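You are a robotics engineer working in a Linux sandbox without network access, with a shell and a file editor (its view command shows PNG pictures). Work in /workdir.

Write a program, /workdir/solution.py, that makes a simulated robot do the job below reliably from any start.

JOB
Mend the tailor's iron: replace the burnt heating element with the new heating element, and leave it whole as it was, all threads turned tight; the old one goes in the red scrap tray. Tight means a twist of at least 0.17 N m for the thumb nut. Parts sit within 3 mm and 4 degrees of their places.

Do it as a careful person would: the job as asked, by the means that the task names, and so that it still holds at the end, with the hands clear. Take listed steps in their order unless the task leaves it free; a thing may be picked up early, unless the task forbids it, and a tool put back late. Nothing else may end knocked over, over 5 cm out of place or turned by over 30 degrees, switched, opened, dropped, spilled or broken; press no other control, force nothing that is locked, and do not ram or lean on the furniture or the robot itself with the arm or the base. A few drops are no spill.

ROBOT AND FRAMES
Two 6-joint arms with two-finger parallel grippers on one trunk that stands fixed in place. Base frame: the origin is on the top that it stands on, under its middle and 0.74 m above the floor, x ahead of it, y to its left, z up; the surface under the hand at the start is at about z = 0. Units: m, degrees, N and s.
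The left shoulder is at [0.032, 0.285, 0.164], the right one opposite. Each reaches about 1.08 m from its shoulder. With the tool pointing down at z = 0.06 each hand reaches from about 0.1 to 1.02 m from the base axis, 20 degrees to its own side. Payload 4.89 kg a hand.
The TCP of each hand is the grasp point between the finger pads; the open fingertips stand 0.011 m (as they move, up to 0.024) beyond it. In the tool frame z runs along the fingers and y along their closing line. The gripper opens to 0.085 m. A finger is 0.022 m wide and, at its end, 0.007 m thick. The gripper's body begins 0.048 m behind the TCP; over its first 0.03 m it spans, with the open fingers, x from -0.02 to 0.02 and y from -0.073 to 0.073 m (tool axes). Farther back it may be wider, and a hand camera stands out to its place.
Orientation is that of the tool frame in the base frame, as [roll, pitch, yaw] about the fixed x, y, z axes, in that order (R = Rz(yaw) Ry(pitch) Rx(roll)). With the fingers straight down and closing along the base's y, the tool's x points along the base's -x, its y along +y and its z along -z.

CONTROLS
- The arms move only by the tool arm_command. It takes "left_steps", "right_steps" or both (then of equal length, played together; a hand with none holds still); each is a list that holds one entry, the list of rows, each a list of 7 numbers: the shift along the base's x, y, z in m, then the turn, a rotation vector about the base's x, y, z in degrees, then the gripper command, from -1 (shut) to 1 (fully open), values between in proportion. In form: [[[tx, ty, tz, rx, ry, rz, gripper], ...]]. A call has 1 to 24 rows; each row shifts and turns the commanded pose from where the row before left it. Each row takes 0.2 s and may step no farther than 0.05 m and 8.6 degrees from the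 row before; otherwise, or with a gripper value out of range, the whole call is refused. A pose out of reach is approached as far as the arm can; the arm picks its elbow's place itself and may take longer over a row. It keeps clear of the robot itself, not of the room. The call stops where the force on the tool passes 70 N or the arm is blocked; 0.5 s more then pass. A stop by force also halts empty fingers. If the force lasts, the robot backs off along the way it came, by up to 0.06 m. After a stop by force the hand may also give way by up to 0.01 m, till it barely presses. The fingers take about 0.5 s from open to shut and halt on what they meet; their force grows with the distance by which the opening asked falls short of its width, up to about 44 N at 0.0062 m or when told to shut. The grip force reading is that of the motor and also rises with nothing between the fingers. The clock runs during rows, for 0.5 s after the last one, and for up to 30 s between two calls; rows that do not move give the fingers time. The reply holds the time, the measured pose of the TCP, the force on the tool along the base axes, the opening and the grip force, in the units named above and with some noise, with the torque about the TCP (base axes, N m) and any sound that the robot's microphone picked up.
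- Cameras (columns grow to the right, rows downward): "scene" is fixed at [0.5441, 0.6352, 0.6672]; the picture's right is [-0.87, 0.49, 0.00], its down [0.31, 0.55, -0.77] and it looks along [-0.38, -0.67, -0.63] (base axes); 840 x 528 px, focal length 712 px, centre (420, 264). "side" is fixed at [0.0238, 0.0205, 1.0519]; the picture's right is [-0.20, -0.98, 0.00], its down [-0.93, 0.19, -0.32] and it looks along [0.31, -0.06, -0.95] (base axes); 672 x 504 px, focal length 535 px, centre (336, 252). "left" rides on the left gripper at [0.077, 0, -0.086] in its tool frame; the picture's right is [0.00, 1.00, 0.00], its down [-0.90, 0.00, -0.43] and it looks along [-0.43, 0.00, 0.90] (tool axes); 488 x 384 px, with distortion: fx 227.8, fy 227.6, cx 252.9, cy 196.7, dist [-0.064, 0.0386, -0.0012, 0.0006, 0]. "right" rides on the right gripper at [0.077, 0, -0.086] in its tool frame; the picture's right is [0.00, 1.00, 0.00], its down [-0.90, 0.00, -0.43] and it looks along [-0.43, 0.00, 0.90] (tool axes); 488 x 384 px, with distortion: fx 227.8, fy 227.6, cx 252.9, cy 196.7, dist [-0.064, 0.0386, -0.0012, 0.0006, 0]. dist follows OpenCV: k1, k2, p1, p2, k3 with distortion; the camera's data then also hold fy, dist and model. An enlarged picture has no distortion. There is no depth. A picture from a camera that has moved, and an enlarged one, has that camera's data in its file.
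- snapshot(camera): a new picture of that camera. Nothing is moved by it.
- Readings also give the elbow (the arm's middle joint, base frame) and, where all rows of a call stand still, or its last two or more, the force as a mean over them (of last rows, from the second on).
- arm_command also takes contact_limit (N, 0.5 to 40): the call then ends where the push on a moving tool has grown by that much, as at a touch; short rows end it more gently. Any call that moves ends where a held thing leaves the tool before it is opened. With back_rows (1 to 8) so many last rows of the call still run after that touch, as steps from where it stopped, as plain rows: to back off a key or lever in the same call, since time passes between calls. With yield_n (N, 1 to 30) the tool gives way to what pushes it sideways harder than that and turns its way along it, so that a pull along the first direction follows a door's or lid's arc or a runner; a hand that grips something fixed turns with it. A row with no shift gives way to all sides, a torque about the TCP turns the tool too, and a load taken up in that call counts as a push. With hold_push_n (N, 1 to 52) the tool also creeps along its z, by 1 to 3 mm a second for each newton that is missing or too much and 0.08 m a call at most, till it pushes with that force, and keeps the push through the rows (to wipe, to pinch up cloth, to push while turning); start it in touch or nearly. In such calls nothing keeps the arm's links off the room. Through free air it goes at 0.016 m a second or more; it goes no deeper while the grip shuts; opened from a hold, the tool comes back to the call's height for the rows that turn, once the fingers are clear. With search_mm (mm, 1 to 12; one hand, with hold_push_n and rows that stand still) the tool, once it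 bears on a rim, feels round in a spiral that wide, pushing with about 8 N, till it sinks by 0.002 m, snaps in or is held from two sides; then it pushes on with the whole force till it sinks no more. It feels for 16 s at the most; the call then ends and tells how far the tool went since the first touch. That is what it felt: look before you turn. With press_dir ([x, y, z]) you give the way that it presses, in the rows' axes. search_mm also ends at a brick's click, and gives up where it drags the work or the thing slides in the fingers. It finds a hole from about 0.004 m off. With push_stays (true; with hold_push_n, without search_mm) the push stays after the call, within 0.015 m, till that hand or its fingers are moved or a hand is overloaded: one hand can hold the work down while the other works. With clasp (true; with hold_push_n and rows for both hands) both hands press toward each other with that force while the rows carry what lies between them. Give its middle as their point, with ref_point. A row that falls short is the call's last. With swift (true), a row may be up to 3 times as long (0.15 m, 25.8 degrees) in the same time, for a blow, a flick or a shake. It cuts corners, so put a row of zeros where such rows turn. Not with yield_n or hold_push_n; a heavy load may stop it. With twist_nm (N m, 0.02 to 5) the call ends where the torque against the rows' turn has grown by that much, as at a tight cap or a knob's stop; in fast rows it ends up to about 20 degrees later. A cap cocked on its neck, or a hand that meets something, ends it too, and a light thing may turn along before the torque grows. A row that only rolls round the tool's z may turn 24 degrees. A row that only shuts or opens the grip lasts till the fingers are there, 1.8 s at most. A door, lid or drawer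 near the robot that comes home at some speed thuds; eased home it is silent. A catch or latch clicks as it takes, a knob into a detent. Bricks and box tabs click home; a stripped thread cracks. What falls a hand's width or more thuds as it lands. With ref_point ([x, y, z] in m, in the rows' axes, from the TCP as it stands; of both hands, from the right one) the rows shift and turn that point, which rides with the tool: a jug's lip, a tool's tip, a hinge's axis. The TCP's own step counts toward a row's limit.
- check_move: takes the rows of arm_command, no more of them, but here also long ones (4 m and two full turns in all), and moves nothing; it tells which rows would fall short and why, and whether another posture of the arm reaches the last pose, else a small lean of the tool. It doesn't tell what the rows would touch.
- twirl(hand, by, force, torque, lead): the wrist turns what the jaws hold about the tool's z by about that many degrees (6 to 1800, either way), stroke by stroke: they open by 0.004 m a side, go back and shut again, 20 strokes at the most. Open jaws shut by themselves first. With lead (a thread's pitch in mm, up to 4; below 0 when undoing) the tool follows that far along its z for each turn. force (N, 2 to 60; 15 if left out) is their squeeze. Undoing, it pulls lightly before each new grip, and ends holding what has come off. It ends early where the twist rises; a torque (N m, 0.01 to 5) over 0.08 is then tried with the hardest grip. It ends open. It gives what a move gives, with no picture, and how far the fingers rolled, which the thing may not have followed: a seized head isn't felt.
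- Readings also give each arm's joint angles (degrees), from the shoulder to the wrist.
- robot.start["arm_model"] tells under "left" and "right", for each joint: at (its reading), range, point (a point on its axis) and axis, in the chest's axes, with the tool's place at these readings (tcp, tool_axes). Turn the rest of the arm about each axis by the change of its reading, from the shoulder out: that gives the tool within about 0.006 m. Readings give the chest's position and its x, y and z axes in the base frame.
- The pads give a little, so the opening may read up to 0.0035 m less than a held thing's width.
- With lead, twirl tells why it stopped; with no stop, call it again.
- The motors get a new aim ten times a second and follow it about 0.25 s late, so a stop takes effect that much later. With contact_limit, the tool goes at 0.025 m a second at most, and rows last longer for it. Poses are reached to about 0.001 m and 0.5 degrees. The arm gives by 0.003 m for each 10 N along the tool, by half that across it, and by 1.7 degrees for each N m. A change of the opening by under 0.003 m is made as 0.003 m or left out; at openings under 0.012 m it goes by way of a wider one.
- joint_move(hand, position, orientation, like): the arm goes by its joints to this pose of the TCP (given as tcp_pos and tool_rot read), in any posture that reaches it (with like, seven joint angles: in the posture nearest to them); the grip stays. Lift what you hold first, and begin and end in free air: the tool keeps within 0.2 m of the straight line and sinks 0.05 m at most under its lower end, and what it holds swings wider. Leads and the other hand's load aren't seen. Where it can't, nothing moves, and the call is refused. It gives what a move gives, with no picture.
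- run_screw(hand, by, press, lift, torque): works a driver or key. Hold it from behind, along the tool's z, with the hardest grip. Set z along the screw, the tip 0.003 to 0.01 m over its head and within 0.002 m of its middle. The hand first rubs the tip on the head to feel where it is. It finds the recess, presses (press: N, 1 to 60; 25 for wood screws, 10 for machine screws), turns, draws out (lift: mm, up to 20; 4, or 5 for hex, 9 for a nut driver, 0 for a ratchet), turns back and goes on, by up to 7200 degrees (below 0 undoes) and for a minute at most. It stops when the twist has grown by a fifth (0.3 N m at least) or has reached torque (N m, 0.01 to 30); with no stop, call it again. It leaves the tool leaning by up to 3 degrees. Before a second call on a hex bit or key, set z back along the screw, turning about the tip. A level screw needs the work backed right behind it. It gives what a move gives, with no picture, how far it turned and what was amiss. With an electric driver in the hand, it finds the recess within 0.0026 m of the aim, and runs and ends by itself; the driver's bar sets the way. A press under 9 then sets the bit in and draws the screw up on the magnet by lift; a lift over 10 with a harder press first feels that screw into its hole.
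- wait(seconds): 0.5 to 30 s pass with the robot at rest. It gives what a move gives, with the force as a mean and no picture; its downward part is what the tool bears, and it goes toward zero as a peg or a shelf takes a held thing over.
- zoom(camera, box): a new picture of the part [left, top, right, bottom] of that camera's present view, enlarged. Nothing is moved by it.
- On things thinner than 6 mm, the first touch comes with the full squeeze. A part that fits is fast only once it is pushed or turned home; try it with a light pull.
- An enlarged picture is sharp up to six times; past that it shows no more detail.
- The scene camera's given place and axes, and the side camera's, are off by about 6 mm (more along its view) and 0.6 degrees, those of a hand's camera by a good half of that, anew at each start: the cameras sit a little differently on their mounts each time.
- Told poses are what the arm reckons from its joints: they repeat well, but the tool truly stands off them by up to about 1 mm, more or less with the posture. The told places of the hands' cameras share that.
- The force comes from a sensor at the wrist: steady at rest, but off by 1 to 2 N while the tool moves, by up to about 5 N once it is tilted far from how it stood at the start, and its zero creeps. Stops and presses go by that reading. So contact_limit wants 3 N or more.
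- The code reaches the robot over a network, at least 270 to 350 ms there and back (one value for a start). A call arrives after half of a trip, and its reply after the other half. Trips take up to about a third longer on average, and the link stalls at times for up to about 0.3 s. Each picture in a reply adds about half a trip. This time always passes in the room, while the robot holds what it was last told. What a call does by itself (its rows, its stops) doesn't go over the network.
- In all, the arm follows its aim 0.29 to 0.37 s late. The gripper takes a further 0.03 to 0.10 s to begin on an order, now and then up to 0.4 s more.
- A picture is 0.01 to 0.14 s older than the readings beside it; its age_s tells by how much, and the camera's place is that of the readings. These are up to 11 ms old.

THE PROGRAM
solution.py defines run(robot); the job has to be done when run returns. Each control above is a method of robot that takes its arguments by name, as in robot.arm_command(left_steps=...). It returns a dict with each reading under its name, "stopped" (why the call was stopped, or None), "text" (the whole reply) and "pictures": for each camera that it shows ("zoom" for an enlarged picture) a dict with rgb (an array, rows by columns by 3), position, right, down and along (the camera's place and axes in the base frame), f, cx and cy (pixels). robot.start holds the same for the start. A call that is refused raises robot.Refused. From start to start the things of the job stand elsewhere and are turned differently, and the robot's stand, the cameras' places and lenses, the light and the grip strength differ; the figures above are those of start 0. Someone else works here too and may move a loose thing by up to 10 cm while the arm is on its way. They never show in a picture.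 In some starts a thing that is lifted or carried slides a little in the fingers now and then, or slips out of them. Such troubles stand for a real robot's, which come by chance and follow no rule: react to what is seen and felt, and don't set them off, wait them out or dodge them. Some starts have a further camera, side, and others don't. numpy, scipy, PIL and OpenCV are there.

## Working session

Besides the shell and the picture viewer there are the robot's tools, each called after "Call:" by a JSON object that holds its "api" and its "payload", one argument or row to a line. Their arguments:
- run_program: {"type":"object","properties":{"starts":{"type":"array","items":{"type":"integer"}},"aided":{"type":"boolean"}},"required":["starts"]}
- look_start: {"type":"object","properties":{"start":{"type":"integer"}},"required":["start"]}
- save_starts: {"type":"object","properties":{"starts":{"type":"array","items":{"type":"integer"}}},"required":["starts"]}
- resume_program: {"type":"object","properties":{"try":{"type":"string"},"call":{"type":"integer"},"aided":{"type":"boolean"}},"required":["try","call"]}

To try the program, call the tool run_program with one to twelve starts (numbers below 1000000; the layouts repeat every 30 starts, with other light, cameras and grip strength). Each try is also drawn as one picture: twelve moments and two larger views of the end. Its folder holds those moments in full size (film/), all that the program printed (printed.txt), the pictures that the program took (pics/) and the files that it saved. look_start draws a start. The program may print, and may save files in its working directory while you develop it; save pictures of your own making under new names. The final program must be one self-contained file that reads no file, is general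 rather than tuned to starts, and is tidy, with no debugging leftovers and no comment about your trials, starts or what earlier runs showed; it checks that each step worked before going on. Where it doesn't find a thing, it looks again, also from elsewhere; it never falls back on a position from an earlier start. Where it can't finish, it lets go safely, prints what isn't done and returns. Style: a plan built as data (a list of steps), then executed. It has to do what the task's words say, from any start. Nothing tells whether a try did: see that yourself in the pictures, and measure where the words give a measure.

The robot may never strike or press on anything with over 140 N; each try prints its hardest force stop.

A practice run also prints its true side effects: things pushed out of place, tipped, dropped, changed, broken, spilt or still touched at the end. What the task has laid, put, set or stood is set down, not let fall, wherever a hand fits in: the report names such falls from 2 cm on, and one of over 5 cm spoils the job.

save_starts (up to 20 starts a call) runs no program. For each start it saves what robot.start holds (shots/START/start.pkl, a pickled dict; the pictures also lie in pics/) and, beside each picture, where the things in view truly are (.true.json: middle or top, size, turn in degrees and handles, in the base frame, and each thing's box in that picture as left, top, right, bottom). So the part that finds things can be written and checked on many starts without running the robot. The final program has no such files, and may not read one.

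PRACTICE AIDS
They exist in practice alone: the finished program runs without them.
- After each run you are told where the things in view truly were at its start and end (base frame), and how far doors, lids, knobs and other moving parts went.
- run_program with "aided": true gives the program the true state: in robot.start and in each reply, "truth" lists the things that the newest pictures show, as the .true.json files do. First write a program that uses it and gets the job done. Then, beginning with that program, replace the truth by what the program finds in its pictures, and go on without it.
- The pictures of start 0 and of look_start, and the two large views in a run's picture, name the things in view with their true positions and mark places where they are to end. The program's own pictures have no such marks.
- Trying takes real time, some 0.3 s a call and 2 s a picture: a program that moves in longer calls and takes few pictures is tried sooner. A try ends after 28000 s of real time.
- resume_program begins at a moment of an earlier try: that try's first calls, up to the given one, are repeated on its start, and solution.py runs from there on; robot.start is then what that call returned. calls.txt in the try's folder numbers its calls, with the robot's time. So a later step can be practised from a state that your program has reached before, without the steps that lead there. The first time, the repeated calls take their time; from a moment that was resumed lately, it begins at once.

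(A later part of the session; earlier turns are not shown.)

```bash
cd /workdir; for r in 0 2; do sed -n '/===== 7/,/!!!!!/p' runs/028_start$r/log.txt | cut -c1-420 | sed -n '6,$p'; done
```

```text
115 331.7 l 24 d [0.0, 0.0, 95.0] 0 {'contact_limit': 14} -> [240.4, 144.2, 122.9] [-180.0, 0.1, 89.9] F [-0.3, -0.2, -0.6] T [0.03, -0.04, -0.01] w 0.0238 j6 -57.3  
116 335.8 l 6 d [-0.3, -67.1, -0.6] 0 {'contact_limit': 10} -> [240.4, 76.5, 122.6] [-179.9, 0.1, 89.9] F [-0.5, 0.5, -0.2] T [-0.06, -0.08, 0.01] w 0.0238 j6 -48.1  
117 zoom {'camera': 'left', 'box': [212, 179, 293, 243]} [nut [240, 75, 104] -129 0]
   # find_stud [240.7, 77.2, 62.0] y89.9 t0.0 guess [240.4, 76.8, 62.0] y89.9 t0.0
   # TRIAL (0, 0) 4 8
118 339.8 l 8 d [0.3, 0.5, -19.4] 0 {'contact_limit': 4} -> [240.8, 77.1, 102.8] [-179.9, 0.1, 89.9] F [-0.2, 0.1, 0.0] T [-0.02, -0.03, -0.01] w 0.0238 j6 -48.2  
119 341.9 l 15 d [-0.0, 0.0, -14.1] 0 {'contact_limit': 3} -> [241.0, 77.3, 100.4] [-179.9, 0.1, 89.9] F [-0.4, 0.2, 0.4] T [0.0, -0.03, -0.01] w 0.0238 j6 -48.2 row 6 (left): touch; cmd now lies on the row's line, as far along as the tool got 
120 348.8 l 3 d [0.0, 0.0, 0.0] 0 {'hold_push_n': 8, 'search_mm': 4} -> [240.8, 76.8, 95.0] [180.0, -0.2, 89.8] F [0.7, -0.9, 1.1] T [0.02, 0.12, -0.01] w 0.0238 j6 -48.1 row 3 (left): it sank and bears again, or is held from two sides; cmd is now the measured  ['the left tool went since the first touch: [0.0004, -0.0007, -0.0001]']
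121 zoom {'camera': 'left', 'box': [187, 180, 316, 282]} [nut [241, 76, 77] -126 0]
122 350.7 l 1 d [0.0, 0.0, 17.0] 0  -> [239.9, 77.0, 112.5] [-179.9, -0.3, 89.8] F [-0.8, 0.4, -0.2] T [-0.03, -0.12, -0.01] w 0.0238 j6 -48.1  
   # TRIAL (1.2, 0) 4 8
123 352.8 l 5 d [0.3, 1.5, -9.7] 0 {'contact_limit': 4} -> [240.9, 78.7, 102.2] [-179.9, -0.3, 89.7] F [-0.4, 0.4, 0.4] T [-0.03, -0.05, 0.0] w 0.0238 j6 -48.4  
124 354.2 l 14 d [-0.1, -0.1, -13.9] 0 {'contact_limit': 3} -> [240.9, 78.7, 101.8] [-179.9, -0.3, 89.7] F [-0.4, 0.4, 0.7] T [-0.06, -0.02, 0.0] w 0.0238 j6 -48.4 row 3 (left): touch; cmd now lies on the row's line, as far along as the tool got 
125 359.6 l 3 d [0.0, 0.0, 0.0] 0 {'hold_push_n': 8, 'search_mm': 4} -> [239.4, 78.0, 95.7] [180.0, -0.1, 89.7] F [0.4, -0.3, 1.1] T [0.0, -0.05, -0.03] w 0.0238 j6 -48.2 row 3 (left): it sank and bears again, or is held from two sides; cmd is now the measured  ['the left tool went since the first touch: [-0.0017, -0.0009, -0.006]']
126 zoom {'camera': 'left', 'box': [187, 180, 316, 282]} [hood [240, -25, 76] -90 0] [nut [239, 77, 77] -125 0] [nut [240, -111, 71] -90 0] [soleplate [240, -34, 43] -90 0]
127 361.6 l 1 d [0.0, 0.0, 16.3] 0  -> [239.2, 78.1, 112.0] [180.0, -0.1, 89.8] F [-0.5, 0.3, -0.7] T [-0.03, -0.09, -0.02] w 0.0238 j6 -48.1  
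   # TRIAL (0, -1.5) 4 8
128 363.7 l 6 d [2.9, -0.8, -9.5] 0 {'contact_limit': 4} -> [241.7, 77.3, 102.9] [179.9, -0.1, 89.7] F [-0.4, 0.1, 0.2] T [0.0, -0.05, 0.02] w 0.0238 j6 -48.3  
129 365.2 l 15 d [0.2, -0.0, -14.2] 0 {'contact_limit': 3} -> [241.8, 77.3, 102.6] [179.9, -0.1, 89.7] F [-0.4, -0.1, 0.5] T [0.03, -0.06, 0.02] w 0.0238 j6 -48.3 row 3 (left): touch; cmd now lies on the row's line, as far along as the tool got 
130 370.7 l 3 d [0.0, 0.0, 0.0] 0 {'hold_push_n': 8, 'search_mm': 4} -> [239.4, 78.4, 96.5] [-179.9, 0.1, 89.4] F [0.3, -0.3, 0.4] T [0.03, -0.08, -0.02] w 0.023 j6 -48.7 row 3 (left): it sank and bears again, or is held from two sides; cmd is now the measured  ['the left tool went since the first touch: [-0.0026, 0.0012, -0.006]']
131 zoom {'camera': 'left', 'box': [187, 180, 316, 282]} [nut [239, 77, 77] -122 0]
132 372.4 l 1 d [0.0, 0.0, 15.5] 0  -> [239.3, 78.4, 112.3] [-179.9, 0.1, 89.5] F [-0.4, -0.1, -0.3] T [0.03, -0.08, 0.01] w 0.023 j6 -48.6  
   # TRIAL (-2, 1) 4 8
133 374.7 l 6 d [0.3, -3.2, -9.6] 0 {'contact_limit': 4} -> [239.7, 75.1, 103.2] [-179.9, 0.1, 90.0] F [-0.4, 0.0, 0.4] T [0.0, -0.06, 0.0] w 0.023 j6 -47.8  
134 376.3 l 15 d [0.0, 0.0, -14.3] 0 {'contact_limit': 3} -> [239.7, 75.1, 103.2] [-179.9, 0.1, 90.0] F [-0.6, 0.2, 0.8] T [-0.03, -0.06, 0.01] w 0.023 j6 -47.8 row 2 (left): touch; cmd now lies on the row's line, as far along as the tool got 
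135 382.2 l 3 d [0.0, 0.0, 0.0] 0 {'hold_push_n': 8, 'search_mm': 4} -> [239.4, 78.4, 97.0] [-179.9, 0.1, 90.0] F [0.3, 0.1, 0.3] T [0.01, -0.08, 0.04] w 0.0223 j6 -48.1 row 3 (left): it sank and bears again, or is held from two sides; cmd is now the measured  ['the left tool went since the first touch: [-0.0005, 0.0034, -0.0062]']
136 zoom {'camera': 'left', 'box': [187, 180, 316, 282]} [nut [239, 77, 77] -111 0]
137 384.1 l 1 d [0.0, 0.0, 15.0] 0  -> [239.3, 78.4, 112.2] [-179.9, 0.1, 90.0] F [-0.5, -0.1, -0.3] T [0.01, -0.07, 0.0] w 0.0223 j6 -48.2  
   # TRIAL (2, 2) 4 8
138 386.1 l 5 d [-0.7, 0.8, -9.6] 0 {'contact_limit': 4} -> [238.5, 78.8, 103.1] [-180.0, 0.2, 90.0] F [0.0, -0.1, 0.8] T [-0.01, -0.09, -0.01] w 0.0223 j6 -48.1  
139 387.7 l 15 d [0.1, 0.2, -14.2] 0 {'contact_limit': 3} -> [238.8, 78.7, 102.3] [-179.9, 0.1, 90.0] F [-0.3, 0.0, -0.2] T [-0.03, -0.15, 0.01] w 0.0223 j6 -48.1 row 3 (left): touch; cmd now lies on the row's line, as far along as the tool got 
140 392.6 l 3 d [0.0, 0.0, 0.0] 0 {'hold_push_n': 8, 'search_mm': 4} -> [239.0, 78.5, 97.4] [-179.9, 0.2, 89.9] F [-1.4, 0.2, 1.3] T [-0.05, 0.01, -0.01] w 0.0223 j6 -48.3 row 3 (left): it sank and bears again, or is held from two sides; cmd is now the measured  ['the left tool went since the first touch: [0.0001, 0.0, -0.0001]']
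141 zoom {'camera': 'left', 'box': [187, 180, 316, 282]} [nut [239, 77, 77] -112 0]
142 394.5 l 1 d [0.0, 0.0, 14.6] 0  -> [239.2, 78.9, 112.5] [-180.0, 0.2, 90.0] F [-0.3, -0.1, -0.5] T [0.02, -0.08, -0.01] w 0.022 j6 -48.2  
   # TRIAL (-3, 0) 5 8
143 397.0 l 6 d [1.6, -4.4, -9.7] 0 {'contact_limit': 4} -> [241.2, 73.9, 103.9] [-179.9, 0.1, 90.0] F [-0.3, 0.0, 0.8] T [0.0, -0.02, 0.01] w 0.022 j6 -47.9 row 6 (left): touch; cmd now lies on the row's line, as far along as the tool got 
!!!!! the thumb nut met something on its way
===== 7 exp call 147 attempt 1
148 405.2 l 5 d [0.5, -0.6, -68.1] 0  -> [241.2, 74.1, 151.7] [-179.9, 0.1, 90.0] F [-0.3, 0.1, 0.5] T [0.0, -0.05, 0.02] w 0.0324 j6 -47.8  
149 408.8 l 24 d [-0.0, -0.1, -115.4] 0 {'contact_limit': 5} -> [242.2, 73.7, 101.6] [-179.9, 0.1, 90.0] F [-0.7, 0.1, -0.1] T [-0.01, -0.1, 0.01] w 0.0324 j6 -47.9 row 13 (left): touch; cmd now lies on the row's line, as far along as the tool got 
!!!!! the fingers met something beside the thumb nut
115 324.2 l 24 d [0.0, 0.0, 95.0] 0 {'contact_limit': 14} -> [292.3, 92.3, 122.7] [-179.9, 0.0, 89.9] F [0.0, 0.0, -0.7] T [-0.02, 0.0, -0.02] w 0.0237 j6 -55.0  
116 328.2 l 6 d [-1.6, -65.7, -0.5] 0 {'contact_limit': 10} -> [291.1, 26.2, 122.6] [-179.9, 0.0, 89.9] F [-0.5, 0.0, -0.1] T [-0.02, -0.05, 0.0] w 0.0237 j6 -47.6  
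117 zoom {'camera': 'left', 'box': [212, 179, 293, 243]} [nut [291, 26, 105] -124 0]
   # find_stud [291.7, 26.3, 62.0] y89.9 t0.0 guess [290.8, 26.2, 62.0] y89.9 t0.0
   # TRIAL (0, 0) 4 8
118 331.8 l 7 d [0.8, 0.1, -19.4] 0 {'contact_limit': 4} -> [291.8, 26.2, 103.4] [-179.9, 0.0, 89.9] F [0.1, -0.1, 0.6] T [0.01, 0.04, -0.01] w 0.0237 j6 -47.7  
119 333.6 l 15 d [-0.0, 0.0, -14.4] 0 {'contact_limit': 3} -> [292.2, 25.9, 100.4] [-179.9, 0.0, 89.9] F [-0.6, -0.4, 0.8] T [0.02, 0.03, -0.01] w 0.0237 j6 -47.7 row 5 (left): touch; cmd now lies on the row's line, as far along as the tool got 
120 337.1 l 3 d [0.0, 0.0, 0.0] 0 {'hold_push_n': 8, 'search_mm': 4} -> [290.9, 26.4, 94.6] [-179.7, 0.0, 89.9] F [-0.2, -0.1, 1.3] T [-0.01, -0.02, -0.02] w 0.0237 j6 -47.7 row 3 (left): it sank and bears again, or is held from two sides; cmd is now the measured  ['the left tool went since the first touch: [-0.0011, 0.0005, -0.0057]']
121 zoom {'camera': 'left', 'box': [188, 180, 317, 281]} [nut [291, 26, 77] -123 0]
122 338.7 l 1 d [0.0, 0.0, 17.4] 0  -> [290.8, 26.6, 112.3] [-179.8, 0.1, 89.9] F [-0.4, -0.5, -0.5] T [0.08, -0.04, -0.03] w 0.0232 j6 -47.7  
   # TRIAL (1.2, 0) 4 8
123 340.4 l 4 d [0.9, 1.0, -9.6] 0 {'contact_limit': 4} -> [292.0, 27.0, 102.6] [179.7, 0.1, 89.9] F [0.1, -0.3, 0.2] T [0.02, 0.03, 0.01] w 0.0232 j6 -47.7  
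124 342.2 l 15 d [-0.1, 0.2, -14.0] 0 {'contact_limit': 3} -> [291.8, 27.1, 101.3] [179.8, 0.1, 89.9] F [-0.1, -0.4, 1.0] T [0.01, 0.04, -0.01] w 0.0232 j6 -47.7 row 5 (left): touch; cmd now lies on the row's line, as far along as the tool got 
125 347.0 l 3 d [0.0, 0.0, 0.0] 0 {'hold_push_n': 8, 'search_mm': 4} -> [289.8, 28.2, 95.1] [-179.9, -0.2, 89.8] F [-0.5, -0.1, 0.7] T [-0.02, -0.04, -0.02] w 0.022 j6 -47.7 row 3 (left): it sank and bears again, or is held from two sides; cmd is now the measured  ['the left tool went since the first touch: [-0.0024, 0.0011, -0.006]']
126 zoom {'camera': 'left', 'box': [188, 180, 317, 281]} [hood [289, -75, 76] -90 0] [nut [290, 27, 77] -112 0] [nut [289, -161, 71] -90 0] [soleplate [289, -84, 43] -90 0]
127 348.6 l 1 d [0.0, 0.0, 16.9] 0  -> [289.6, 28.4, 112.7] [-179.9, -0.2, 89.8] F [-0.3, -0.4, -0.6] T [0.04, -0.03, -0.02] w 0.022 j6 -47.7  
   # TRIAL (0, -1.5) 4 8
128 350.5 l 5 d [3.5, -2.0, -9.8] 0 {'contact_limit': 4} -> [293.2, 26.0, 102.7] [-179.9, -0.2, 89.8] F [-0.1, -0.2, 0.5] T [0.03, 0.01, 0.0] w 0.022 j6 -47.8  
129 352.2 l 15 d [0.0, 0.1, -14.1] 0 {'contact_limit': 3} -> [293.5, 25.9, 101.7] [-179.9, -0.2, 89.8] F [0.0, -0.7, 0.1] T [0.09, 0.02, 0.0] w 0.022 j6 -47.8 row 4 (left): touch; cmd now lies on the row's line, as far along as the tool got 
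130 361.0 l 3 d [0.0, 0.0, 0.0] 0 {'hold_push_n': 8, 'search_mm': 4} -> [289.5, 28.6, 95.7] [-179.8, 0.4, 89.8] F [0.7, -0.3, 1.5] T [-0.04, 0.0, 0.0] w 0.022 j6 -48.0 row 3 (left): it sank and bears again, or is held from two sides; cmd is now the measured  ['the left tool went since the first touch: [-0.0039, 0.0028, -0.006]']
131 zoom {'camera': 'left', 'box': [188, 180, 317, 281]} [hood [290, -75, 76] -90 0] [nut [289, 27, 77] -112 0] [nut [290, -161, 71] -90 0] [soleplate [290, -84, 43] -90 0]
132 362.8 l 1 d [0.0, 0.0, 16.3] 0  -> [289.4, 28.5, 112.0] [-179.8, 0.5, 89.8] F [-0.1, -0.6, -0.5] T [0.07, 0.0, -0.01] w 0.022 j6 -48.0  
   # TRIAL (-2, 1) 4 8
133 364.7 l 5 d [1.3, -4.3, -9.5] 0 {'contact_limit': 4} -> [290.4, 24.3, 102.5] [180.0, 0.0, 89.8] F [-0.1, 0.0, 0.1] T [0.0, 0.01, 0.01] w 0.022 j6 -47.4  
134 366.3 l 15 d [0.1, 0.0, -14.0] 0 {'contact_limit': 3} -> [290.3, 24.1, 101.9] [180.0, 0.0, 89.8] F [-0.3, -0.3, 0.9] T [0.02, 0.0, 0.0] w 0.022 j6 -47.4 row 4 (left): touch; cmd now lies on the row's line, as far along as the tool got 
135 373.0 l 3 d [0.0, 0.0, 0.0] 0 {'hold_push_n': 8, 'search_mm': 4} -> [289.3, 28.2, 95.8] [-179.8, 0.0, 89.8] F [-0.6, -0.5, 1.2] T [-0.01, -0.08, -0.01] w 0.022 j6 -47.8 row 3 (left): it sank and bears again, or is held from two sides; cmd is now the measured  ['the left tool went since the first touch: [-0.0009, 0.0043, -0.006]']
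136 zoom {'camera': 'left', 'box': [188, 180, 317, 281]} [nut [289, 27, 77] -113 0]
137 374.8 l 1 d [0.0, 0.0, 16.2] 0  -> [289.3, 28.6, 112.3] [-179.7, 0.0, 89.8] F [-0.2, -0.2, -0.4] T [0.03, -0.02, -0.01] w 0.022 j6 -47.8  
   # TRIAL (2, 2) 4 8
138 376.5 l 4 d [0.4, -0.1, -9.6] 0 {'contact_limit': 4} -> [290.0, 28.5, 102.7] [-179.7, 0.0, 89.8] F [-0.1, -0.4, 0.5] T [0.05, -0.01, -0.01] w 0.022 j6 -47.8  
139 379.0 l 15 d [-0.1, -0.1, -14.1] 0 {'contact_limit': 3} -> [289.7, 28.7, 96.7] [-179.7, 0.0, 89.8] F [0.3, -0.4, 0.0] T [0.04, -0.01, -0.01] w 0.022 j6 -47.9 row 8 (left): touch; cmd now lies on the row's line, as far along as the tool got 
140 380.2 l 1 d [0.0, 0.0, 15.3] 0  -> [289.8, 28.7, 111.9] [179.8, 0.1, 89.8] F [-0.3, -0.6, -0.2] T [0.09, -0.03, -0.02] w 0.022 j6 -47.7  
   # TRIAL (-3, 0) 5 8
141 382.1 l 5 d [1.9, -5.2, -9.5] 0 {'contact_limit': 4} -> [291.8, 23.1, 102.7] [179.8, 0.1, 89.8] F [0.0, 0.0, 0.9] T [0.02, 0.02, 0.01] w 0.022 j6 -47.4  
142 383.7 l 15 d [-0.0, 0.1, -14.1] 0 {'contact_limit': 3} -> [291.7, 23.1, 102.7] [179.8, 0.1, 89.8] F [0.3, -0.2, 0.6] T [0.02, 0.08, 0.01] w 0.022 j6 -47.4 row 4 (left): touch; cmd now lies on the row's line, as far along as the tool got 
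143 395.5 l 3 d [0.0, 0.0, 0.0] 0 {'hold_push_n': 8, 'search_mm': 5} -> [290.5, 14.7, 90.5] [-179.5, 0.1, 91.0] F [-0.3, -1.4, 1.4] T [0.06, -0.02, 0.0] w 0.022 j6 -45.6 row 3 (left): it sank and bears again, or is held from two sides; cmd is now the measured  ['the left tool went since the first touch: [-0.0012, -0.0082, -0.012]']
144 zoom {'camera': 'left', 'box': [188, 180, 317, 281]} [nut [290, 13, 71] -111 0]
145 397.1 l 1 d [0.0, 0.0, 21.5] 0  -> [290.3, 14.7, 112.5] [-179.5, 0.1, 91.0] F [-0.5, -1.0, -0.5] T [0.13, -0.05, -0.01] w 0.022 j6 -45.5  
   # TRIAL (0, 3) 5 5
146 399.4 l 7 d [-1.7, 11.6, -9.7] -1 {'contact_limit': 4} -> [289.3, 26.5, 102.6] [-180.0, 0.3, 90.1] F [-0.5, -0.5, 0.2] T [0.05, -0.04, -0.01] w 0.022 j6 -47.4  
147 400.7 l 15 d [-0.2, -0.1, -14.0] 0 {'contact_limit': 3} -> [289.1, 26.5, 102.6] [-180.0, 0.3, 90.0] F [-0.5, -0.4, 0.3] T [0.04, -0.02, 0.0] w 0.022 j6 -47.4 row 3 (left): touch; cmd now lies on the row's line, as far along as the tool got 
148 405.1 l 3 d [0.0, 0.0, 0.0] 0 {'hold_push_n': 5, 'search_mm': 5} -> [289.2, 28.6, 96.5] [180.0, -0.1, 90.0] F [0.0, 0.1, 1.1] T [-0.02, 0.03, -0.02] w 0.022 j6 -47.5 row 3 (left): it sank and bears again, or is held from two sides; cmd is now the measured  ['the left tool went since the first touch: [0.0003, 0.002, -0.006]']
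149 zoom {'camera': 'left', 'box': [188, 180, 317, 281]} 
150 406.7 l 1 d [0.0, 0.0, 15.5] 0  -> [289.1, 28.6, 113.0] [180.0, 0.0, 90.0] F [0.1, -0.7, -0.4] T [0.1, 0.04, -0.01] w 0.022 j6 -47.5  
   # TRIAL (1.5, -1) 3 5
151 408.9 l 5 d [3.6, -0.8, -9.9] 0 {'contact_limit': 4} -> [293.0, 27.1, 103.3] [180.0, -0.1, 90.0] F [-0.8, -0.7, 1.0] T [0.1, -0.06, 0.02] w 0.022 j6 -47.7 row 5 (left): touch; cmd now lies on the row's line, as far along as the tool got 
!!!!! the thumb nut met something on its way
===== 7 exp call 155 attempt 1
156 416.9 l 5 d [0.3, -0.5, -68.0] 0  -> [293.2, 27.4, 151.7] [-179.9, -0.1, 90.0] F [0.0, -0.3, 0.1] T [0.03, 0.02, 0.0] w 0.0323 j6 -47.7  
157 421.0 l 24 d [-0.1, -0.1, -115.4] 0 {'contact_limit': 5} -> [293.3, 27.2, 85.2] [180.0, -0.1, 90.0] F [-0.6, -0.6, 2.4] T [0.01, -0.07, 0.01] w 0.0323 j6 -47.7 row 16 (left): touch; cmd now lies on the row's line, as far along as the tool got 
!!!!! the fingers met something beside the thumb nut
```

```bash
cd /workdir; for r in 0 2 16 28; do for k in 12 13; do echo "== $r $k"; sed -n "/===== $k/,/===== $((k+1))/p" runs/026_start$r/log.txt | grep twist_nm | awk '{n++; l[n]=$0} END{print n" strokes"; for(i=n-3;i<=n;i++) print l[i]}' | cut -c1-260 | sed -e 's/ d \[.*\] -90//' -e 's/row \([0-9]*\).*/row \1/'; done; done
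```

```text
== 0 12
27 strokes
446 1500.3 l 15 {'twist_nm': 0.21} -> [240.1, 76.5, 88.5] [179.9, 0.1, 45.1] F [-2.9, 1.5, 3.2] T [-0.14, -0.22, 0.06] w 0.022 j6 -92.9  
448 1505.6 l 15 {'twist_nm': 0.21} -> [239.9, 76.4, 88.5] [179.8, 0.1, 129.7] F [0.2, -0.3, 0.2] T [-0.17, 0.1, -0.14] w 0.022 j6 -8.0 row 3
450 1510.6 l 15 {'twist_nm': 0.32} -> [240.1, 76.1, 88.4] [180.0, 0.2, 121.7] F [-0.9, 0.8, 2.1] T [0.11, -0.13, -0.22] w 0.022 j6 -16.2 row 4
452 1515.7 l 15 {'twist_nm': 0.21} -> [240.0, 76.2, 88.2] [-179.9, -0.1, 122.4] F [-0.5, -0.1, 1.5] T [0.02, 0.16, -0.21] w 0.022 j6 -15.5 row 3
== 0 13
27 strokes
585 1933.8 r 15 {'twist_nm': 0.21} -> [239.4, -111.9, 88.6] [-179.9, -0.2, -134.7] F [-4.8, -0.5, 1.7] T [-0.02, -0.08, 0.17] w 0.022 j6 -7.5  
587 1939.3 r 15 {'twist_nm': 0.21} -> [239.6, -111.6, 88.2] [179.9, -0.1, -60.5] F [-1.9, -0.8, 3.0] T [0.01, 0.06, -0.26] w 0.022 j6 -81.8 row 4
589 1944.7 r 15 {'twist_nm': 0.32} -> [239.5, -111.3, 88.0] [179.9, -0.1, -60.0] F [1.0, 1.4, 0.2] T [-0.06, 0.32, -0.19] w 0.022 j6 -82.1 row 4
591 1950.0 r 15 {'twist_nm': 0.21} -> [239.7, -111.4, 88.3] [179.9, 0.1, -59.5] F [-1.5, -1.0, 3.2] T [0.16, 0.01, -0.28] w 0.022 j6 -82.8 row 3
== 2 12
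27 strokes
592 1776.7 l 15 {'twist_nm': 0.21} -> [290.3, 25.5, 88.0] [-179.9, 0.0, 45.0] F [1.0, -2.4, 0.0] T [0.31, 0.15, 0.09] w 0.022 j6 -92.3  
594 1781.6 l 15 {'twist_nm': 0.21} -> [290.7, 25.6, 88.7] [179.9, 0.0, 128.8] F [-0.2, -0.9, 1.3] T [-0.05, 0.13, -0.15] w 0.022 j6 -8.5 row 3
596 1786.5 l 15 {'twist_nm': 0.32} -> [290.9, 24.7, 88.6] [-180.0, 0.1, 120.5] F [-0.6, -1.8, -0.1] T [0.12, -0.12, -0.32] w 0.022 j6 -16.9 row 4
598 1791.7 l 15 {'twist_nm': 0.21} -> [291.0, 24.9, 88.3] [180.0, -0.1, 118.1] F [0.3, -0.6, -0.3] T [0.05, -0.06, -0.31] w 0.022 j6 -19.3 row 5
== 2 13
27 strokes
678 2081.8 r 15 {'twist_nm': 0.21} -> [289.2, -162.7, 88.3] [-179.9, -0.2, -134.8] F [-4.7, -3.4, 3.9] T [0.19, 0.26, 0.14] w 0.022 j6 -19.7  
680 2087.1 r 15 {'twist_nm': 0.21} -> [290.4, -163.0, 88.4] [179.8, 0.1, -50.5] F [-1.0, -0.9, 0.1] T [0.33, -0.21, -0.18] w 0.022 j6 -104.2 row 3
682 2092.1 r 15 {'twist_nm': 0.32} -> [290.1, -162.8, 88.4] [179.9, 0.0, -59.0] F [0.4, -0.6, -0.2] T [0.06, 0.14, -0.29] w 0.022 j6 -95.7 row 4
684 2097.3 r 15 {'twist_nm': 0.21} -> [289.7, -162.5, 87.8] [179.9, 0.1, -58.2] F [-1.0, -1.3, 2.3] T [0.28, 0.01, -0.31] w 0.022 j6 -96.5 row 3
== 16 12
27 strokes
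508 1730.5 l 15 {'twist_nm': 0.21} -> [289.0, 127.1, 88.0] [179.9, 0.0, 45.6] F [1.2, -1.8, -0.3] T [0.28, 0.05, 0.12] w 0.022 j6 -103.6  
510 1735.9 l 15 {'twist_nm': 0.21} -> [289.0, 127.0, 88.9] [179.8, 0.0, 128.1] F [-0.6, -0.3, 0.0] T [-0.09, -0.23, -0.21] w 0.022 j6 -20.9 row 3
512 1741.1 l 15 {'twist_nm': 0.32} -> [289.0, 127.0, 88.7] [179.9, 0.2, 121.8] F [-0.4, -0.3, -0.5] T [0.17, -0.31, -0.29] w 0.022 j6 -27.4 row 4
514 1746.7 l 15 {'twist_nm': 0.21} -> [289.0, 127.0, 88.4] [-179.9, 0.0, 122.2] F [-1.8, 0.5, 1.9] T [-0.23, -0.16, -0.29] w 0.0224 j6 -27.0 row 3
== 16 13
27 strokes
594 2042.0 r 15 {'twist_nm': 0.21} -> [290.2, -60.9, 88.6] [-179.9, 0.0, -134.4] F [0.1, -0.2, 3.4] T [0.28, 0.19, 0.12] w 0.022 j6 -6.5  
596 2047.3 r 15 {'twist_nm': 0.21} -> [290.1, -60.9, 89.0] [180.0, -0.1, -56.9] F [1.5, 0.8, 0.2] T [-0.05, 0.1, -0.27] w 0.022 j6 -84.0 row 4
598 2052.7 r 15 {'twist_nm': 0.32} -> [290.0, -60.9, 88.6] [-180.0, -0.2, -58.4] F [2.6, 1.6, 0.4] T [-0.05, 0.09, -0.3] w 0.0224 j6 -82.4 row 3
600 2058.1 r 15 {'twist_nm': 0.21} -> [289.6, -60.7, 88.1] [-180.0, -0.1, -58.0] F [-1.7, -2.6, 5.0] T [0.28, 0.22, -0.27] w 0.0224 j6 -82.9 row 3
== 28 12
27 strokes
371 1225.6 l 15 {'twist_nm': 0.21} -> [291.3, -24.3, 87.9] [-179.9, -0.2, 45.5] F [0.4, -0.7, 0.9] T [0.05, 0.06, 0.01] w 0.022 j6 -87.4  
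373 1231.2 l 15 {'twist_nm': 0.21} -> [291.2, -24.3, 88.7] [179.9, -0.1, 113.6] F [-0.5, 0.6, 3.2] T [0.06, 0.08, -0.21] w 0.022 j6 -19.3 row 5
375 1237.5 l 15 {'twist_nm': 0.32} -> [291.2, -24.2, 88.2] [-180.0, -0.1, 100.2] F [0.7, 0.2, 1.9] T [0.04, 0.16, -0.34] w 0.022 j6 -32.8 row 8
377 1242.0 l 15 {'twist_nm': 0.21} -> [290.9, -24.0, 89.1] [179.9, -0.1, 136.1] F [-0.2, -0.1, 1.1] T [0.01, -0.06, 0.01] w 0.0228 j6 3.1 row 2
== 28 13
27 strokes
458 1539.3 r 15 {'twist_nm': 0.21} -> [289.0, -212.6, 88.5] [-179.9, -0.2, -134.5] F [-6.2, -0.8, 3.7] T [-0.02, -0.01, 0.04] w 0.022 j6 -28.9  
460 1545.2 r 15 {'twist_nm': 0.21} -> [289.3, -213.3, 88.6] [179.9, -0.3, -73.4] F [-2.3, -1.6, 2.2] T [0.17, -0.1, -0.16] w 0.022 j6 -90.0 row 6
462 1550.6 r 15 {'twist_nm': 0.32} -> [289.5, -212.9, 88.2] [179.9, 0.2, -59.7] F [-0.1, -0.8, -1.0] T [0.08, 0.11, -0.17] w 0.0236 j6 -104.0 row 4
464 1555.2 r 15 {'twist_nm': 0.21} -> [289.4, -212.8, 88.5] [-180.0, 0.1, -45.5] F [-0.1, 0.2, -1.0] T [0.0, 0.07, -0.34] w 0.022 j6 -118.1 row 2
```

```bash
cd /workdir; cat my/ext5.py | head -60; tail -75 runs/022_start21/log.txt | cut -c1-230 | sed -e 's/ -> \[[^]]*\]//' 
```

```text
from dev import *
p=np.load('g0fix.npy'); fix=pose(p[:3],p[3:6]); I=np.load('g0I.npy')
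L=lambda i:View(load(f'../data/g0/{i}_zoom'),fix)
def side(view,T,x0,x1,z0,z1,y,res,grid=10):
    R=T@pose(turn=90*X)
    return top(view,R,x0,x1,z0,z1,-y,res,grid)
ims=[top(L(i),I,-135,-95,-25,25,50,0.1,5) for i in (143,130,124,126)]+[top(L(i),I,-25,25,-25,25,49,0.1,5) for i in (170,176,172,178)]
save(ims,'/tmp/a.png',4,0.8)
251 703.5 l 17 d [0.3, -0.1, -16.9] 0 {'contact_limit': 3} [-180.0, 0.1, 90.6] F [-0.5, 0.1, 0.6] T [0.01, -0.06, 0.0] w 0.0239 j6 -53.7 row 13 (left): touch; cmd now lies on the row's line, as far along as
expected 24
252 707.2 l 9 d [0.3, -0.0, -1.4] 45  [180.0, 0.0, 135.8] F [-3.8, -1.3, 3.5] T [0.01, -0.04, 0.0] w 0.0236 j6 -8.5  
253 709.2 l 5 d [0.0, 0.0, 0.0] -90  [179.8, 0.1, 45.9] F [-4.3, -0.6, 3.4] T [-0.07, -0.07, 0.03] w 0.0236 j6 -98.5  
254 713.2 l 9 d [0.0, 0.0, -0.2] 90  [179.9, 0.0, 135.6] F [-0.8, 0.5, 2.8] T [-0.01, -0.02, -0.01] w 0.0236 j6 -8.7  
255 715.3 l 5 d [0.0, 0.0, 0.0] -90  [179.9, 0.1, 45.9] F [-4.2, -0.9, 3.5] T [-0.03, -0.06, 0.02] w 0.0236 j6 -98.5  
256 719.4 l 9 d [0.0, 0.0, -0.2] 90  [179.9, 0.1, 135.5] F [-1.0, 0.5, 3.0] T [-0.05, -0.02, 0.03] w 0.0236 j6 -8.7  
257 721.4 l 5 d [0.0, 0.0, 0.0] -90  [179.9, 0.2, 46.0] F [-4.7, -1.4, 3.2] T [-0.03, -0.11, 0.01] w 0.0236 j6 -98.5  
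258 725.5 l 9 d [0.0, 0.0, -0.2] 90  [179.9, 0.1, 135.9] F [-0.9, 0.4, 2.6] T [0.02, -0.03, 0.02] w 0.0236 j6 -8.3  
259 727.6 l 5 d [0.0, 0.0, 0.0] -90  [-180.0, 0.1, 45.9] F [-1.0, 0.3, 2.9] T [0.03, -0.06, 0.01] w 0.0236 j6 -98.4  
260 731.4 l 9 d [0.0, 0.0, -0.2] 90  [179.9, 0.1, 135.6] F [-0.6, 1.0, 3.0] T [-0.02, -0.01, 0.01] w 0.0236 j6 -8.6  
261 733.5 l 5 d [0.0, 0.0, 0.0] -90  [179.9, 0.1, 45.9] F [-0.7, 1.2, 2.5] T [-0.06, -0.01, 0.01] w 0.0236 j6 -98.5  
262 737.1 l 9 d [0.0, 0.0, -0.2] 90  [179.9, 0.1, 135.9] F [-3.2, -1.2, 2.9] T [0.02, 0.03, 0.02] w 0.0236 j6 -8.3  
263 739.2 l 5 d [0.0, 0.0, 0.0] -90  [179.8, 0.1, 45.9] F [-4.5, -0.7, 3.1] T [-0.1, -0.13, 0.01] w 0.0236 j6 -98.5  
264 743.3 l 9 d [0.0, 0.0, -0.2] 90  [180.0, 0.2, 135.8] F [-1.0, 0.2, 2.8] T [0.03, -0.08, 0.02] w 0.0236 j6 -8.5  
265 745.3 l 5 d [0.0, 0.0, 0.0] -90  [179.9, 0.2, 46.0] F [-3.4, -1.4, 2.8] T [-0.03, -0.04, 0.02] w 0.0236 j6 -98.5  
266 749.3 l 9 d [0.0, 0.0, -0.2] 90  [179.8, 0.1, 135.9] F [-0.7, 1.1, 3.0] T [-0.03, -0.03, 0.0] w 0.0236 j6 -8.3  
267 751.4 l 5 d [0.0, 0.0, 0.0] -90  [179.9, 0.2, 45.8] F [-0.9, 0.8, 3.0] T [-0.03, -0.05, 0.02] w 0.0236 j6 -98.6  
268 755.1 l 9 d [0.0, 0.0, -0.2] 90  [179.8, 0.2, 135.8] F [-1.0, 0.2, 2.7] T [0.03, -0.01, 0.01] w 0.0236 j6 -8.4  
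269 757.1 l 5 d [0.0, 0.0, 0.0] -90  [179.9, 0.2, 46.0] F [-1.1, 0.6, 3.1] T [-0.01, -0.02, 0.03] w 0.0236 j6 -98.4  
270 760.8 l 9 d [0.0, 0.0, -0.2] 90  [179.9, 0.2, 135.9] F [-3.6, -1.2, 0.3] T [-0.06, -0.02, 0.01] w 0.0236 j6 -8.4  
271 762.8 l 5 d [0.0, 0.0, 0.0] -90  [179.8, 0.2, 46.0] F [-0.3, 0.2, 0.1] T [0.0, -0.03, 0.01] w 0.0236 j6 -98.5  
272 766.5 l 9 d [0.0, 0.0, -0.2] 90  [179.9, 0.2, 135.6] F [-0.5, 0.0, -0.2] T [-0.05, -0.08, 0.01] w 0.0236 j6 -8.7  
273 768.5 l 5 d [0.0, 0.0, 0.0] -90  [179.8, 0.2, 45.7] F [-0.8, -0.1, 0.0] T [-0.04, -0.07, 0.03] w 0.0236 j6 -98.8  
274 772.1 l 9 d [0.0, 0.0, -0.2] 90  [-180.0, 0.1, 135.9] F [-1.3, -1.8, -0.1] T [0.01, -0.08, 0.01] w 0.0236 j6 -8.5  
275 774.2 l 5 d [0.0, 0.0, 0.0] -90  [-180.0, 0.2, 45.6] F [-4.2, -1.8, 0.8] T [-0.01, -0.13, 0.03] w 0.0236 j6 -98.8  
276 778.2 l 9 d [0.0, 0.0, -0.2] 90  [-179.9, 0.1, 135.8] F [-1.3, -1.3, 0.5] T [-0.08, -0.01, 0.0] w 0.0236 j6 -8.6  
277 780.3 l 5 d [0.0, 0.0, 0.0] -90  [-180.0, 0.2, 45.6] F [-4.2, -1.6, 0.3] T [-0.06, -0.1, 0.04] w 0.0236 j6 -98.8  
278 784.4 l 9 d [0.0, 0.0, -0.2] 90  [179.9, 0.2, 135.7] F [-1.8, -1.4, 0.8] T [-0.06, -0.09, 0.0] w 0.0236 j6 -8.6  
279 786.4 l 5 d [0.0, 0.0, 0.0] -90  [179.9, 0.3, 45.6] F [-3.9, -1.4, 0.5] T [-0.06, -0.09, 0.02] w 0.0236 j6 -98.9  
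280 790.5 l 9 d [0.0, 0.0, -0.2] 90  [180.0, 0.1, 135.8] F [-1.6, -1.1, 0.5] T [-0.04, -0.06, 0.03] w 0.0236 j6 -8.6  
281 792.5 l 5 d [0.0, 0.0, 0.0] -90  [180.0, 0.2, 45.8] F [-0.7, 0.3, 0.3] T [0.02, -0.02, 0.02] w 0.0236 j6 -98.6  
282 796.1 l 9 d [0.0, 0.0, -0.2] 90  [-179.9, 0.2, 135.6] F [-1.4, -1.9, 0.4] T [-0.09, -0.02, 0.02] w 0.0236 j6 -8.8  
283 798.2 l 5 d [0.0, 0.0, 0.0] -90  [180.0, 0.2, 45.6] F [-3.9, -1.8, -0.3] T [0.03, -0.03, 0.03] w 0.0236 j6 -98.8  
284 802.2 l 9 d [0.0, 0.0, -0.2] 90  [179.9, 0.3, 135.8] F [-1.8, -0.6, 1.0] T [-0.01, -0.06, 0.02] w 0.0236 j6 -8.5  
285 804.2 l 5 d [0.0, 0.0, 0.0] -90  [179.8, 0.3, 46.0] F [-0.1, 0.5, -0.1] T [-0.05, -0.13, 0.03] w 0.0236 j6 -98.6  
286 807.9 l 9 d [0.0, 0.0, -0.2] 90  [-179.8, 0.1, 135.6] F [0.4, 1.7, 0.6] T [-0.11, 0.04, -0.01] w 0.0236 j6 -8.9  
287 809.9 l 5 d [0.0, 0.0, 0.0] -90  [-180.0, 0.2, 45.7] F [-1.2, 0.6, 0.2] T [-0.06, -0.13, 0.03] w 0.0236 j6 -98.8  
288 813.6 l 9 d [0.0, 0.0, -0.2] 90  [180.0, 0.1, 135.7] F [-0.9, 0.2, 1.4] T [0.03, -0.01, 0.0] w 0.0236 j6 -8.7  
289 815.6 l 5 d [0.0, 0.0, 0.0] -90  [180.0, 0.1, 45.9] F [-0.2, 0.3, 0.2] T [-0.01, -0.08, 0.03] w 0.0236 j6 -98.5  
290 819.2 l 9 d [0.0, 0.0, -0.2] 90  [179.7, 0.1, 135.8] F [0.0, 1.1, 0.8] T [0.11, -0.09, 0.02] w 0.0236 j6 -8.4  
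291 821.3 l 5 d [0.0, 0.0, 0.0] -90  [179.5, -0.1, 45.8] F [0.9, 0.5, -0.3] T [-0.07, -0.03, 0.04] w 0.0236 j6 -98.6  
292 825.0 l 9 d [0.0, 0.0, -0.2] 90  [-180.0, 0.2, 135.6] F [-0.3, 0.9, 0.5] T [0.06, -0.17, -0.01] w 0.0236 j6 -8.8  
293 830.6 l 23 d [0.0, 0.0, 0.0] -90 {'twist_nm': 0.1} [179.6, -0.2, 45.7] F [-0.7, 0.6, 0.4] T [-0.09, -0.14, 0.03] w 0.0236 j6 -98.5  
294 834.3 l 9 d [0.0, 0.0, -0.2] 90  [179.9, 0.1, 135.7] F [0.8, 0.6, 0.4] T [-0.07, 0.01, 0.04] w 0.0236 j6 -8.5  
295 839.9 l 23 d [0.0, 0.0, 0.0] -90 {'twist_nm': 0.1} [179.8, 0.3, 46.0] F [-3.1, -1.8, 0.5] T [-0.03, -0.02, 0.03] w 0.0232 j6 -98.6  
296 843.5 l 9 d [0.0, 0.0, -0.2] 90  [-180.0, 0.1, 135.7] F [-1.1, -2.1, -0.1] T [0.18, -0.13, -0.01] w 0.0232 j6 -8.7  
297 849.2 l 23 d [0.0, 0.0, 0.0] -90 {'twist_nm': 0.1} [179.9, -0.1, 46.2] F [-0.7, 0.7, 1.2] T [0.01, -0.11, 0.02] w 0.0224 j6 -98.2  
298 852.8 l 9 d [0.0, 0.0, -0.2] 90  [-180.0, 0.1, 135.8] F [-1.2, -0.1, 0.5] T [0.01, -0.05, 0.0] w 0.0224 j6 -8.6  
299 858.4 l 23 d [0.0, 0.0, 0.0] -90 {'twist_nm': 0.1} [-179.7, 0.2, 46.3] F [0.6, -0.4, -0.1] T [0.04, 0.02, 0.01] w 0.0224 j6 -98.2  
300 862.1 l 9 d [0.0, 0.0, -0.2] 90  [179.8, 0.3, 136.1] F [-0.6, 0.7, 2.8] T [0.03, -0.04, 0.02] w 0.0224 j6 -8.2  
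301 864.1 l 23 d [0.0, 0.0, 0.0] -90 {'twist_nm': 0.1} [179.9, 0.2, 120.8] F [-1.2, 0.3, 1.8] T [0.03, 0.02, -0.12] w 0.022 j6 -23.5 row 5 (left): the torque grew by the amount asked; cmd is now the measure
302 zoom {'camera': 'left', 'box': [174, 200, 331, 324]} [new [241, 18, 38] -90 0] [nut [239, 127, 71] -127 0] [soleplate [240, 16, 43] -90 0]
303 866.1 l 19 d [0.0, 0.0, 0.0] -75 {'twist_nm': 0.15} [179.8, 0.1, 116.4] F [-0.5, 0.1, 0.8] T [0.21, -0.16, -0.18] w 0.022 j6 -27.9 row 3 (left): the torque grew by the amount asked; cmd is now the measu
304 zoom {'camera': 'left', 'box': [174, 200, 331, 324]} [nut [239, 127, 71] -131 0]
305 868.0 l 18 d [0.0, 0.0, 0.0] -71 {'twist_nm': 0.2} [179.8, 0.1, 113.8] F [-1.0, 1.2, 2.1] T [0.2, -0.16, -0.21] w 0.022 j6 -30.4 row 3 (left): the torque grew by the amount asked; cmd is now the measure
306 zoom {'camera': 'left', 'box': [174, 200, 331, 324]} [nut [239, 127, 71] -134 0]
307 870.3 l 18 d [0.0, 0.0, 0.0] -68 {'twist_nm': 0.25} [179.8, 0.2, 106.5] F [-0.3, 1.2, 1.2] T [-0.04, 0.18, -0.26] w 0.022 j6 -37.8 row 3 (left): the torque grew by the amount asked; cmd is now the measu
308 zoom {'camera': 'left', 'box': [174, 200, 331, 324]} [nut [239, 127, 71] -141 0]
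309 872.1 l 16 d [0.0, 0.0, 0.0] -61 {'twist_nm': 0.3} [179.8, 0.2, 104.6] F [1.5, 0.3, -0.1] T [-0.03, 0.08, -0.3] w 0.022 j6 -39.7 row 3 (left): the torque grew by the amount asked; cmd is now the measure
310 zoom {'camera': 'left', 'box': [174, 200, 331, 324]} [nut [239, 127, 71] -142 0]
311 874.1 l 15 d [0.0, 0.0, 0.0] -59 {'twist_nm': 0.35} [179.9, 0.2, 101.6] F [0.1, 0.8, 0.5] T [-0.01, -0.04, -0.35] w 0.022 j6 -42.8 row 3 (left): the torque grew by the amount asked; cmd is now the measu
312 zoom {'camera': 'left', 'box': [174, 200, 331, 324]} [nut [239, 127, 71] -146 0]
313 876.0 l 15 d [0.0, 0.0, 0.0] -56 {'twist_nm': 0.4} [179.9, 0.2, 99.2] F [-0.1, 0.7, 0.3] T [0.01, -0.02, -0.39] w 0.022 j6 -45.2 row 3 (left): the torque grew by the amount asked; cmd is now the measure
314 zoom {'camera': 'left', 'box': [174, 200, 331, 324]} [nut [239, 127, 71] -148 0]
315 878.0 l 14 d [0.0, 0.0, 0.0] -54 {'twist_nm': 0.45} [180.0, 0.3, 95.7] F [0.1, 0.1, 0.4] T [0.05, 0.0, -0.43] w 0.022 j6 -48.8 row 3 (left): the torque grew by the amount asked; cmd is now the measured 
316 zoom {'camera': 'left', 'box': [174, 200, 331, 324]} [nut [239, 127, 71] -152 0]
317 880.1 l 13 d [0.0, 0.0, 0.0] -50 {'twist_nm': 0.5} [180.0, 0.3, 91.8] F [0.1, 0.4, -0.1] T [-0.01, -0.06, -0.31] w 0.022 j6 -52.7 row 3 (left): the torque grew by the amount asked; cmd is now the measur
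318 zoom {'camera': 'left', 'box': [174, 200, 331, 324]} [nut [239, 127, 71] -155 0]
319 882.3 l 12 d [0.0, 0.0, 0.0] -46 {'twist_nm': 0.6} [-180.0, 0.3, 85.7] F [0.3, 0.3, -0.5] T [0.06, -0.01, -0.15] w 0.0224 j6 -58.9 row 3 (left): the torque grew by the amount asked; cmd is now the measu
320 zoom {'camera': 'left', 'box': [174, 200, 331, 324]} [nut [239, 127, 71] -160 0]
321 884.5 l 11 d [0.0, 0.0, 0.0] -40 {'twist_nm': 0.7} [180.0, 0.3, 80.0] F [-0.2, 0.1, -0.1] T [0.06, -0.07, -0.12] w 0.0224 j6 -64.6 row 3 (left): the torque grew by the amount asked; cmd is now the measu
322 zoom {'camera': 'left', 'box': [174, 200, 331, 324]} [nut [239, 127, 71] -165 0]
!!!!! end
323 snapshot {'camera': 'scene'} [burnt [306, 295, 16] 179 0]
```

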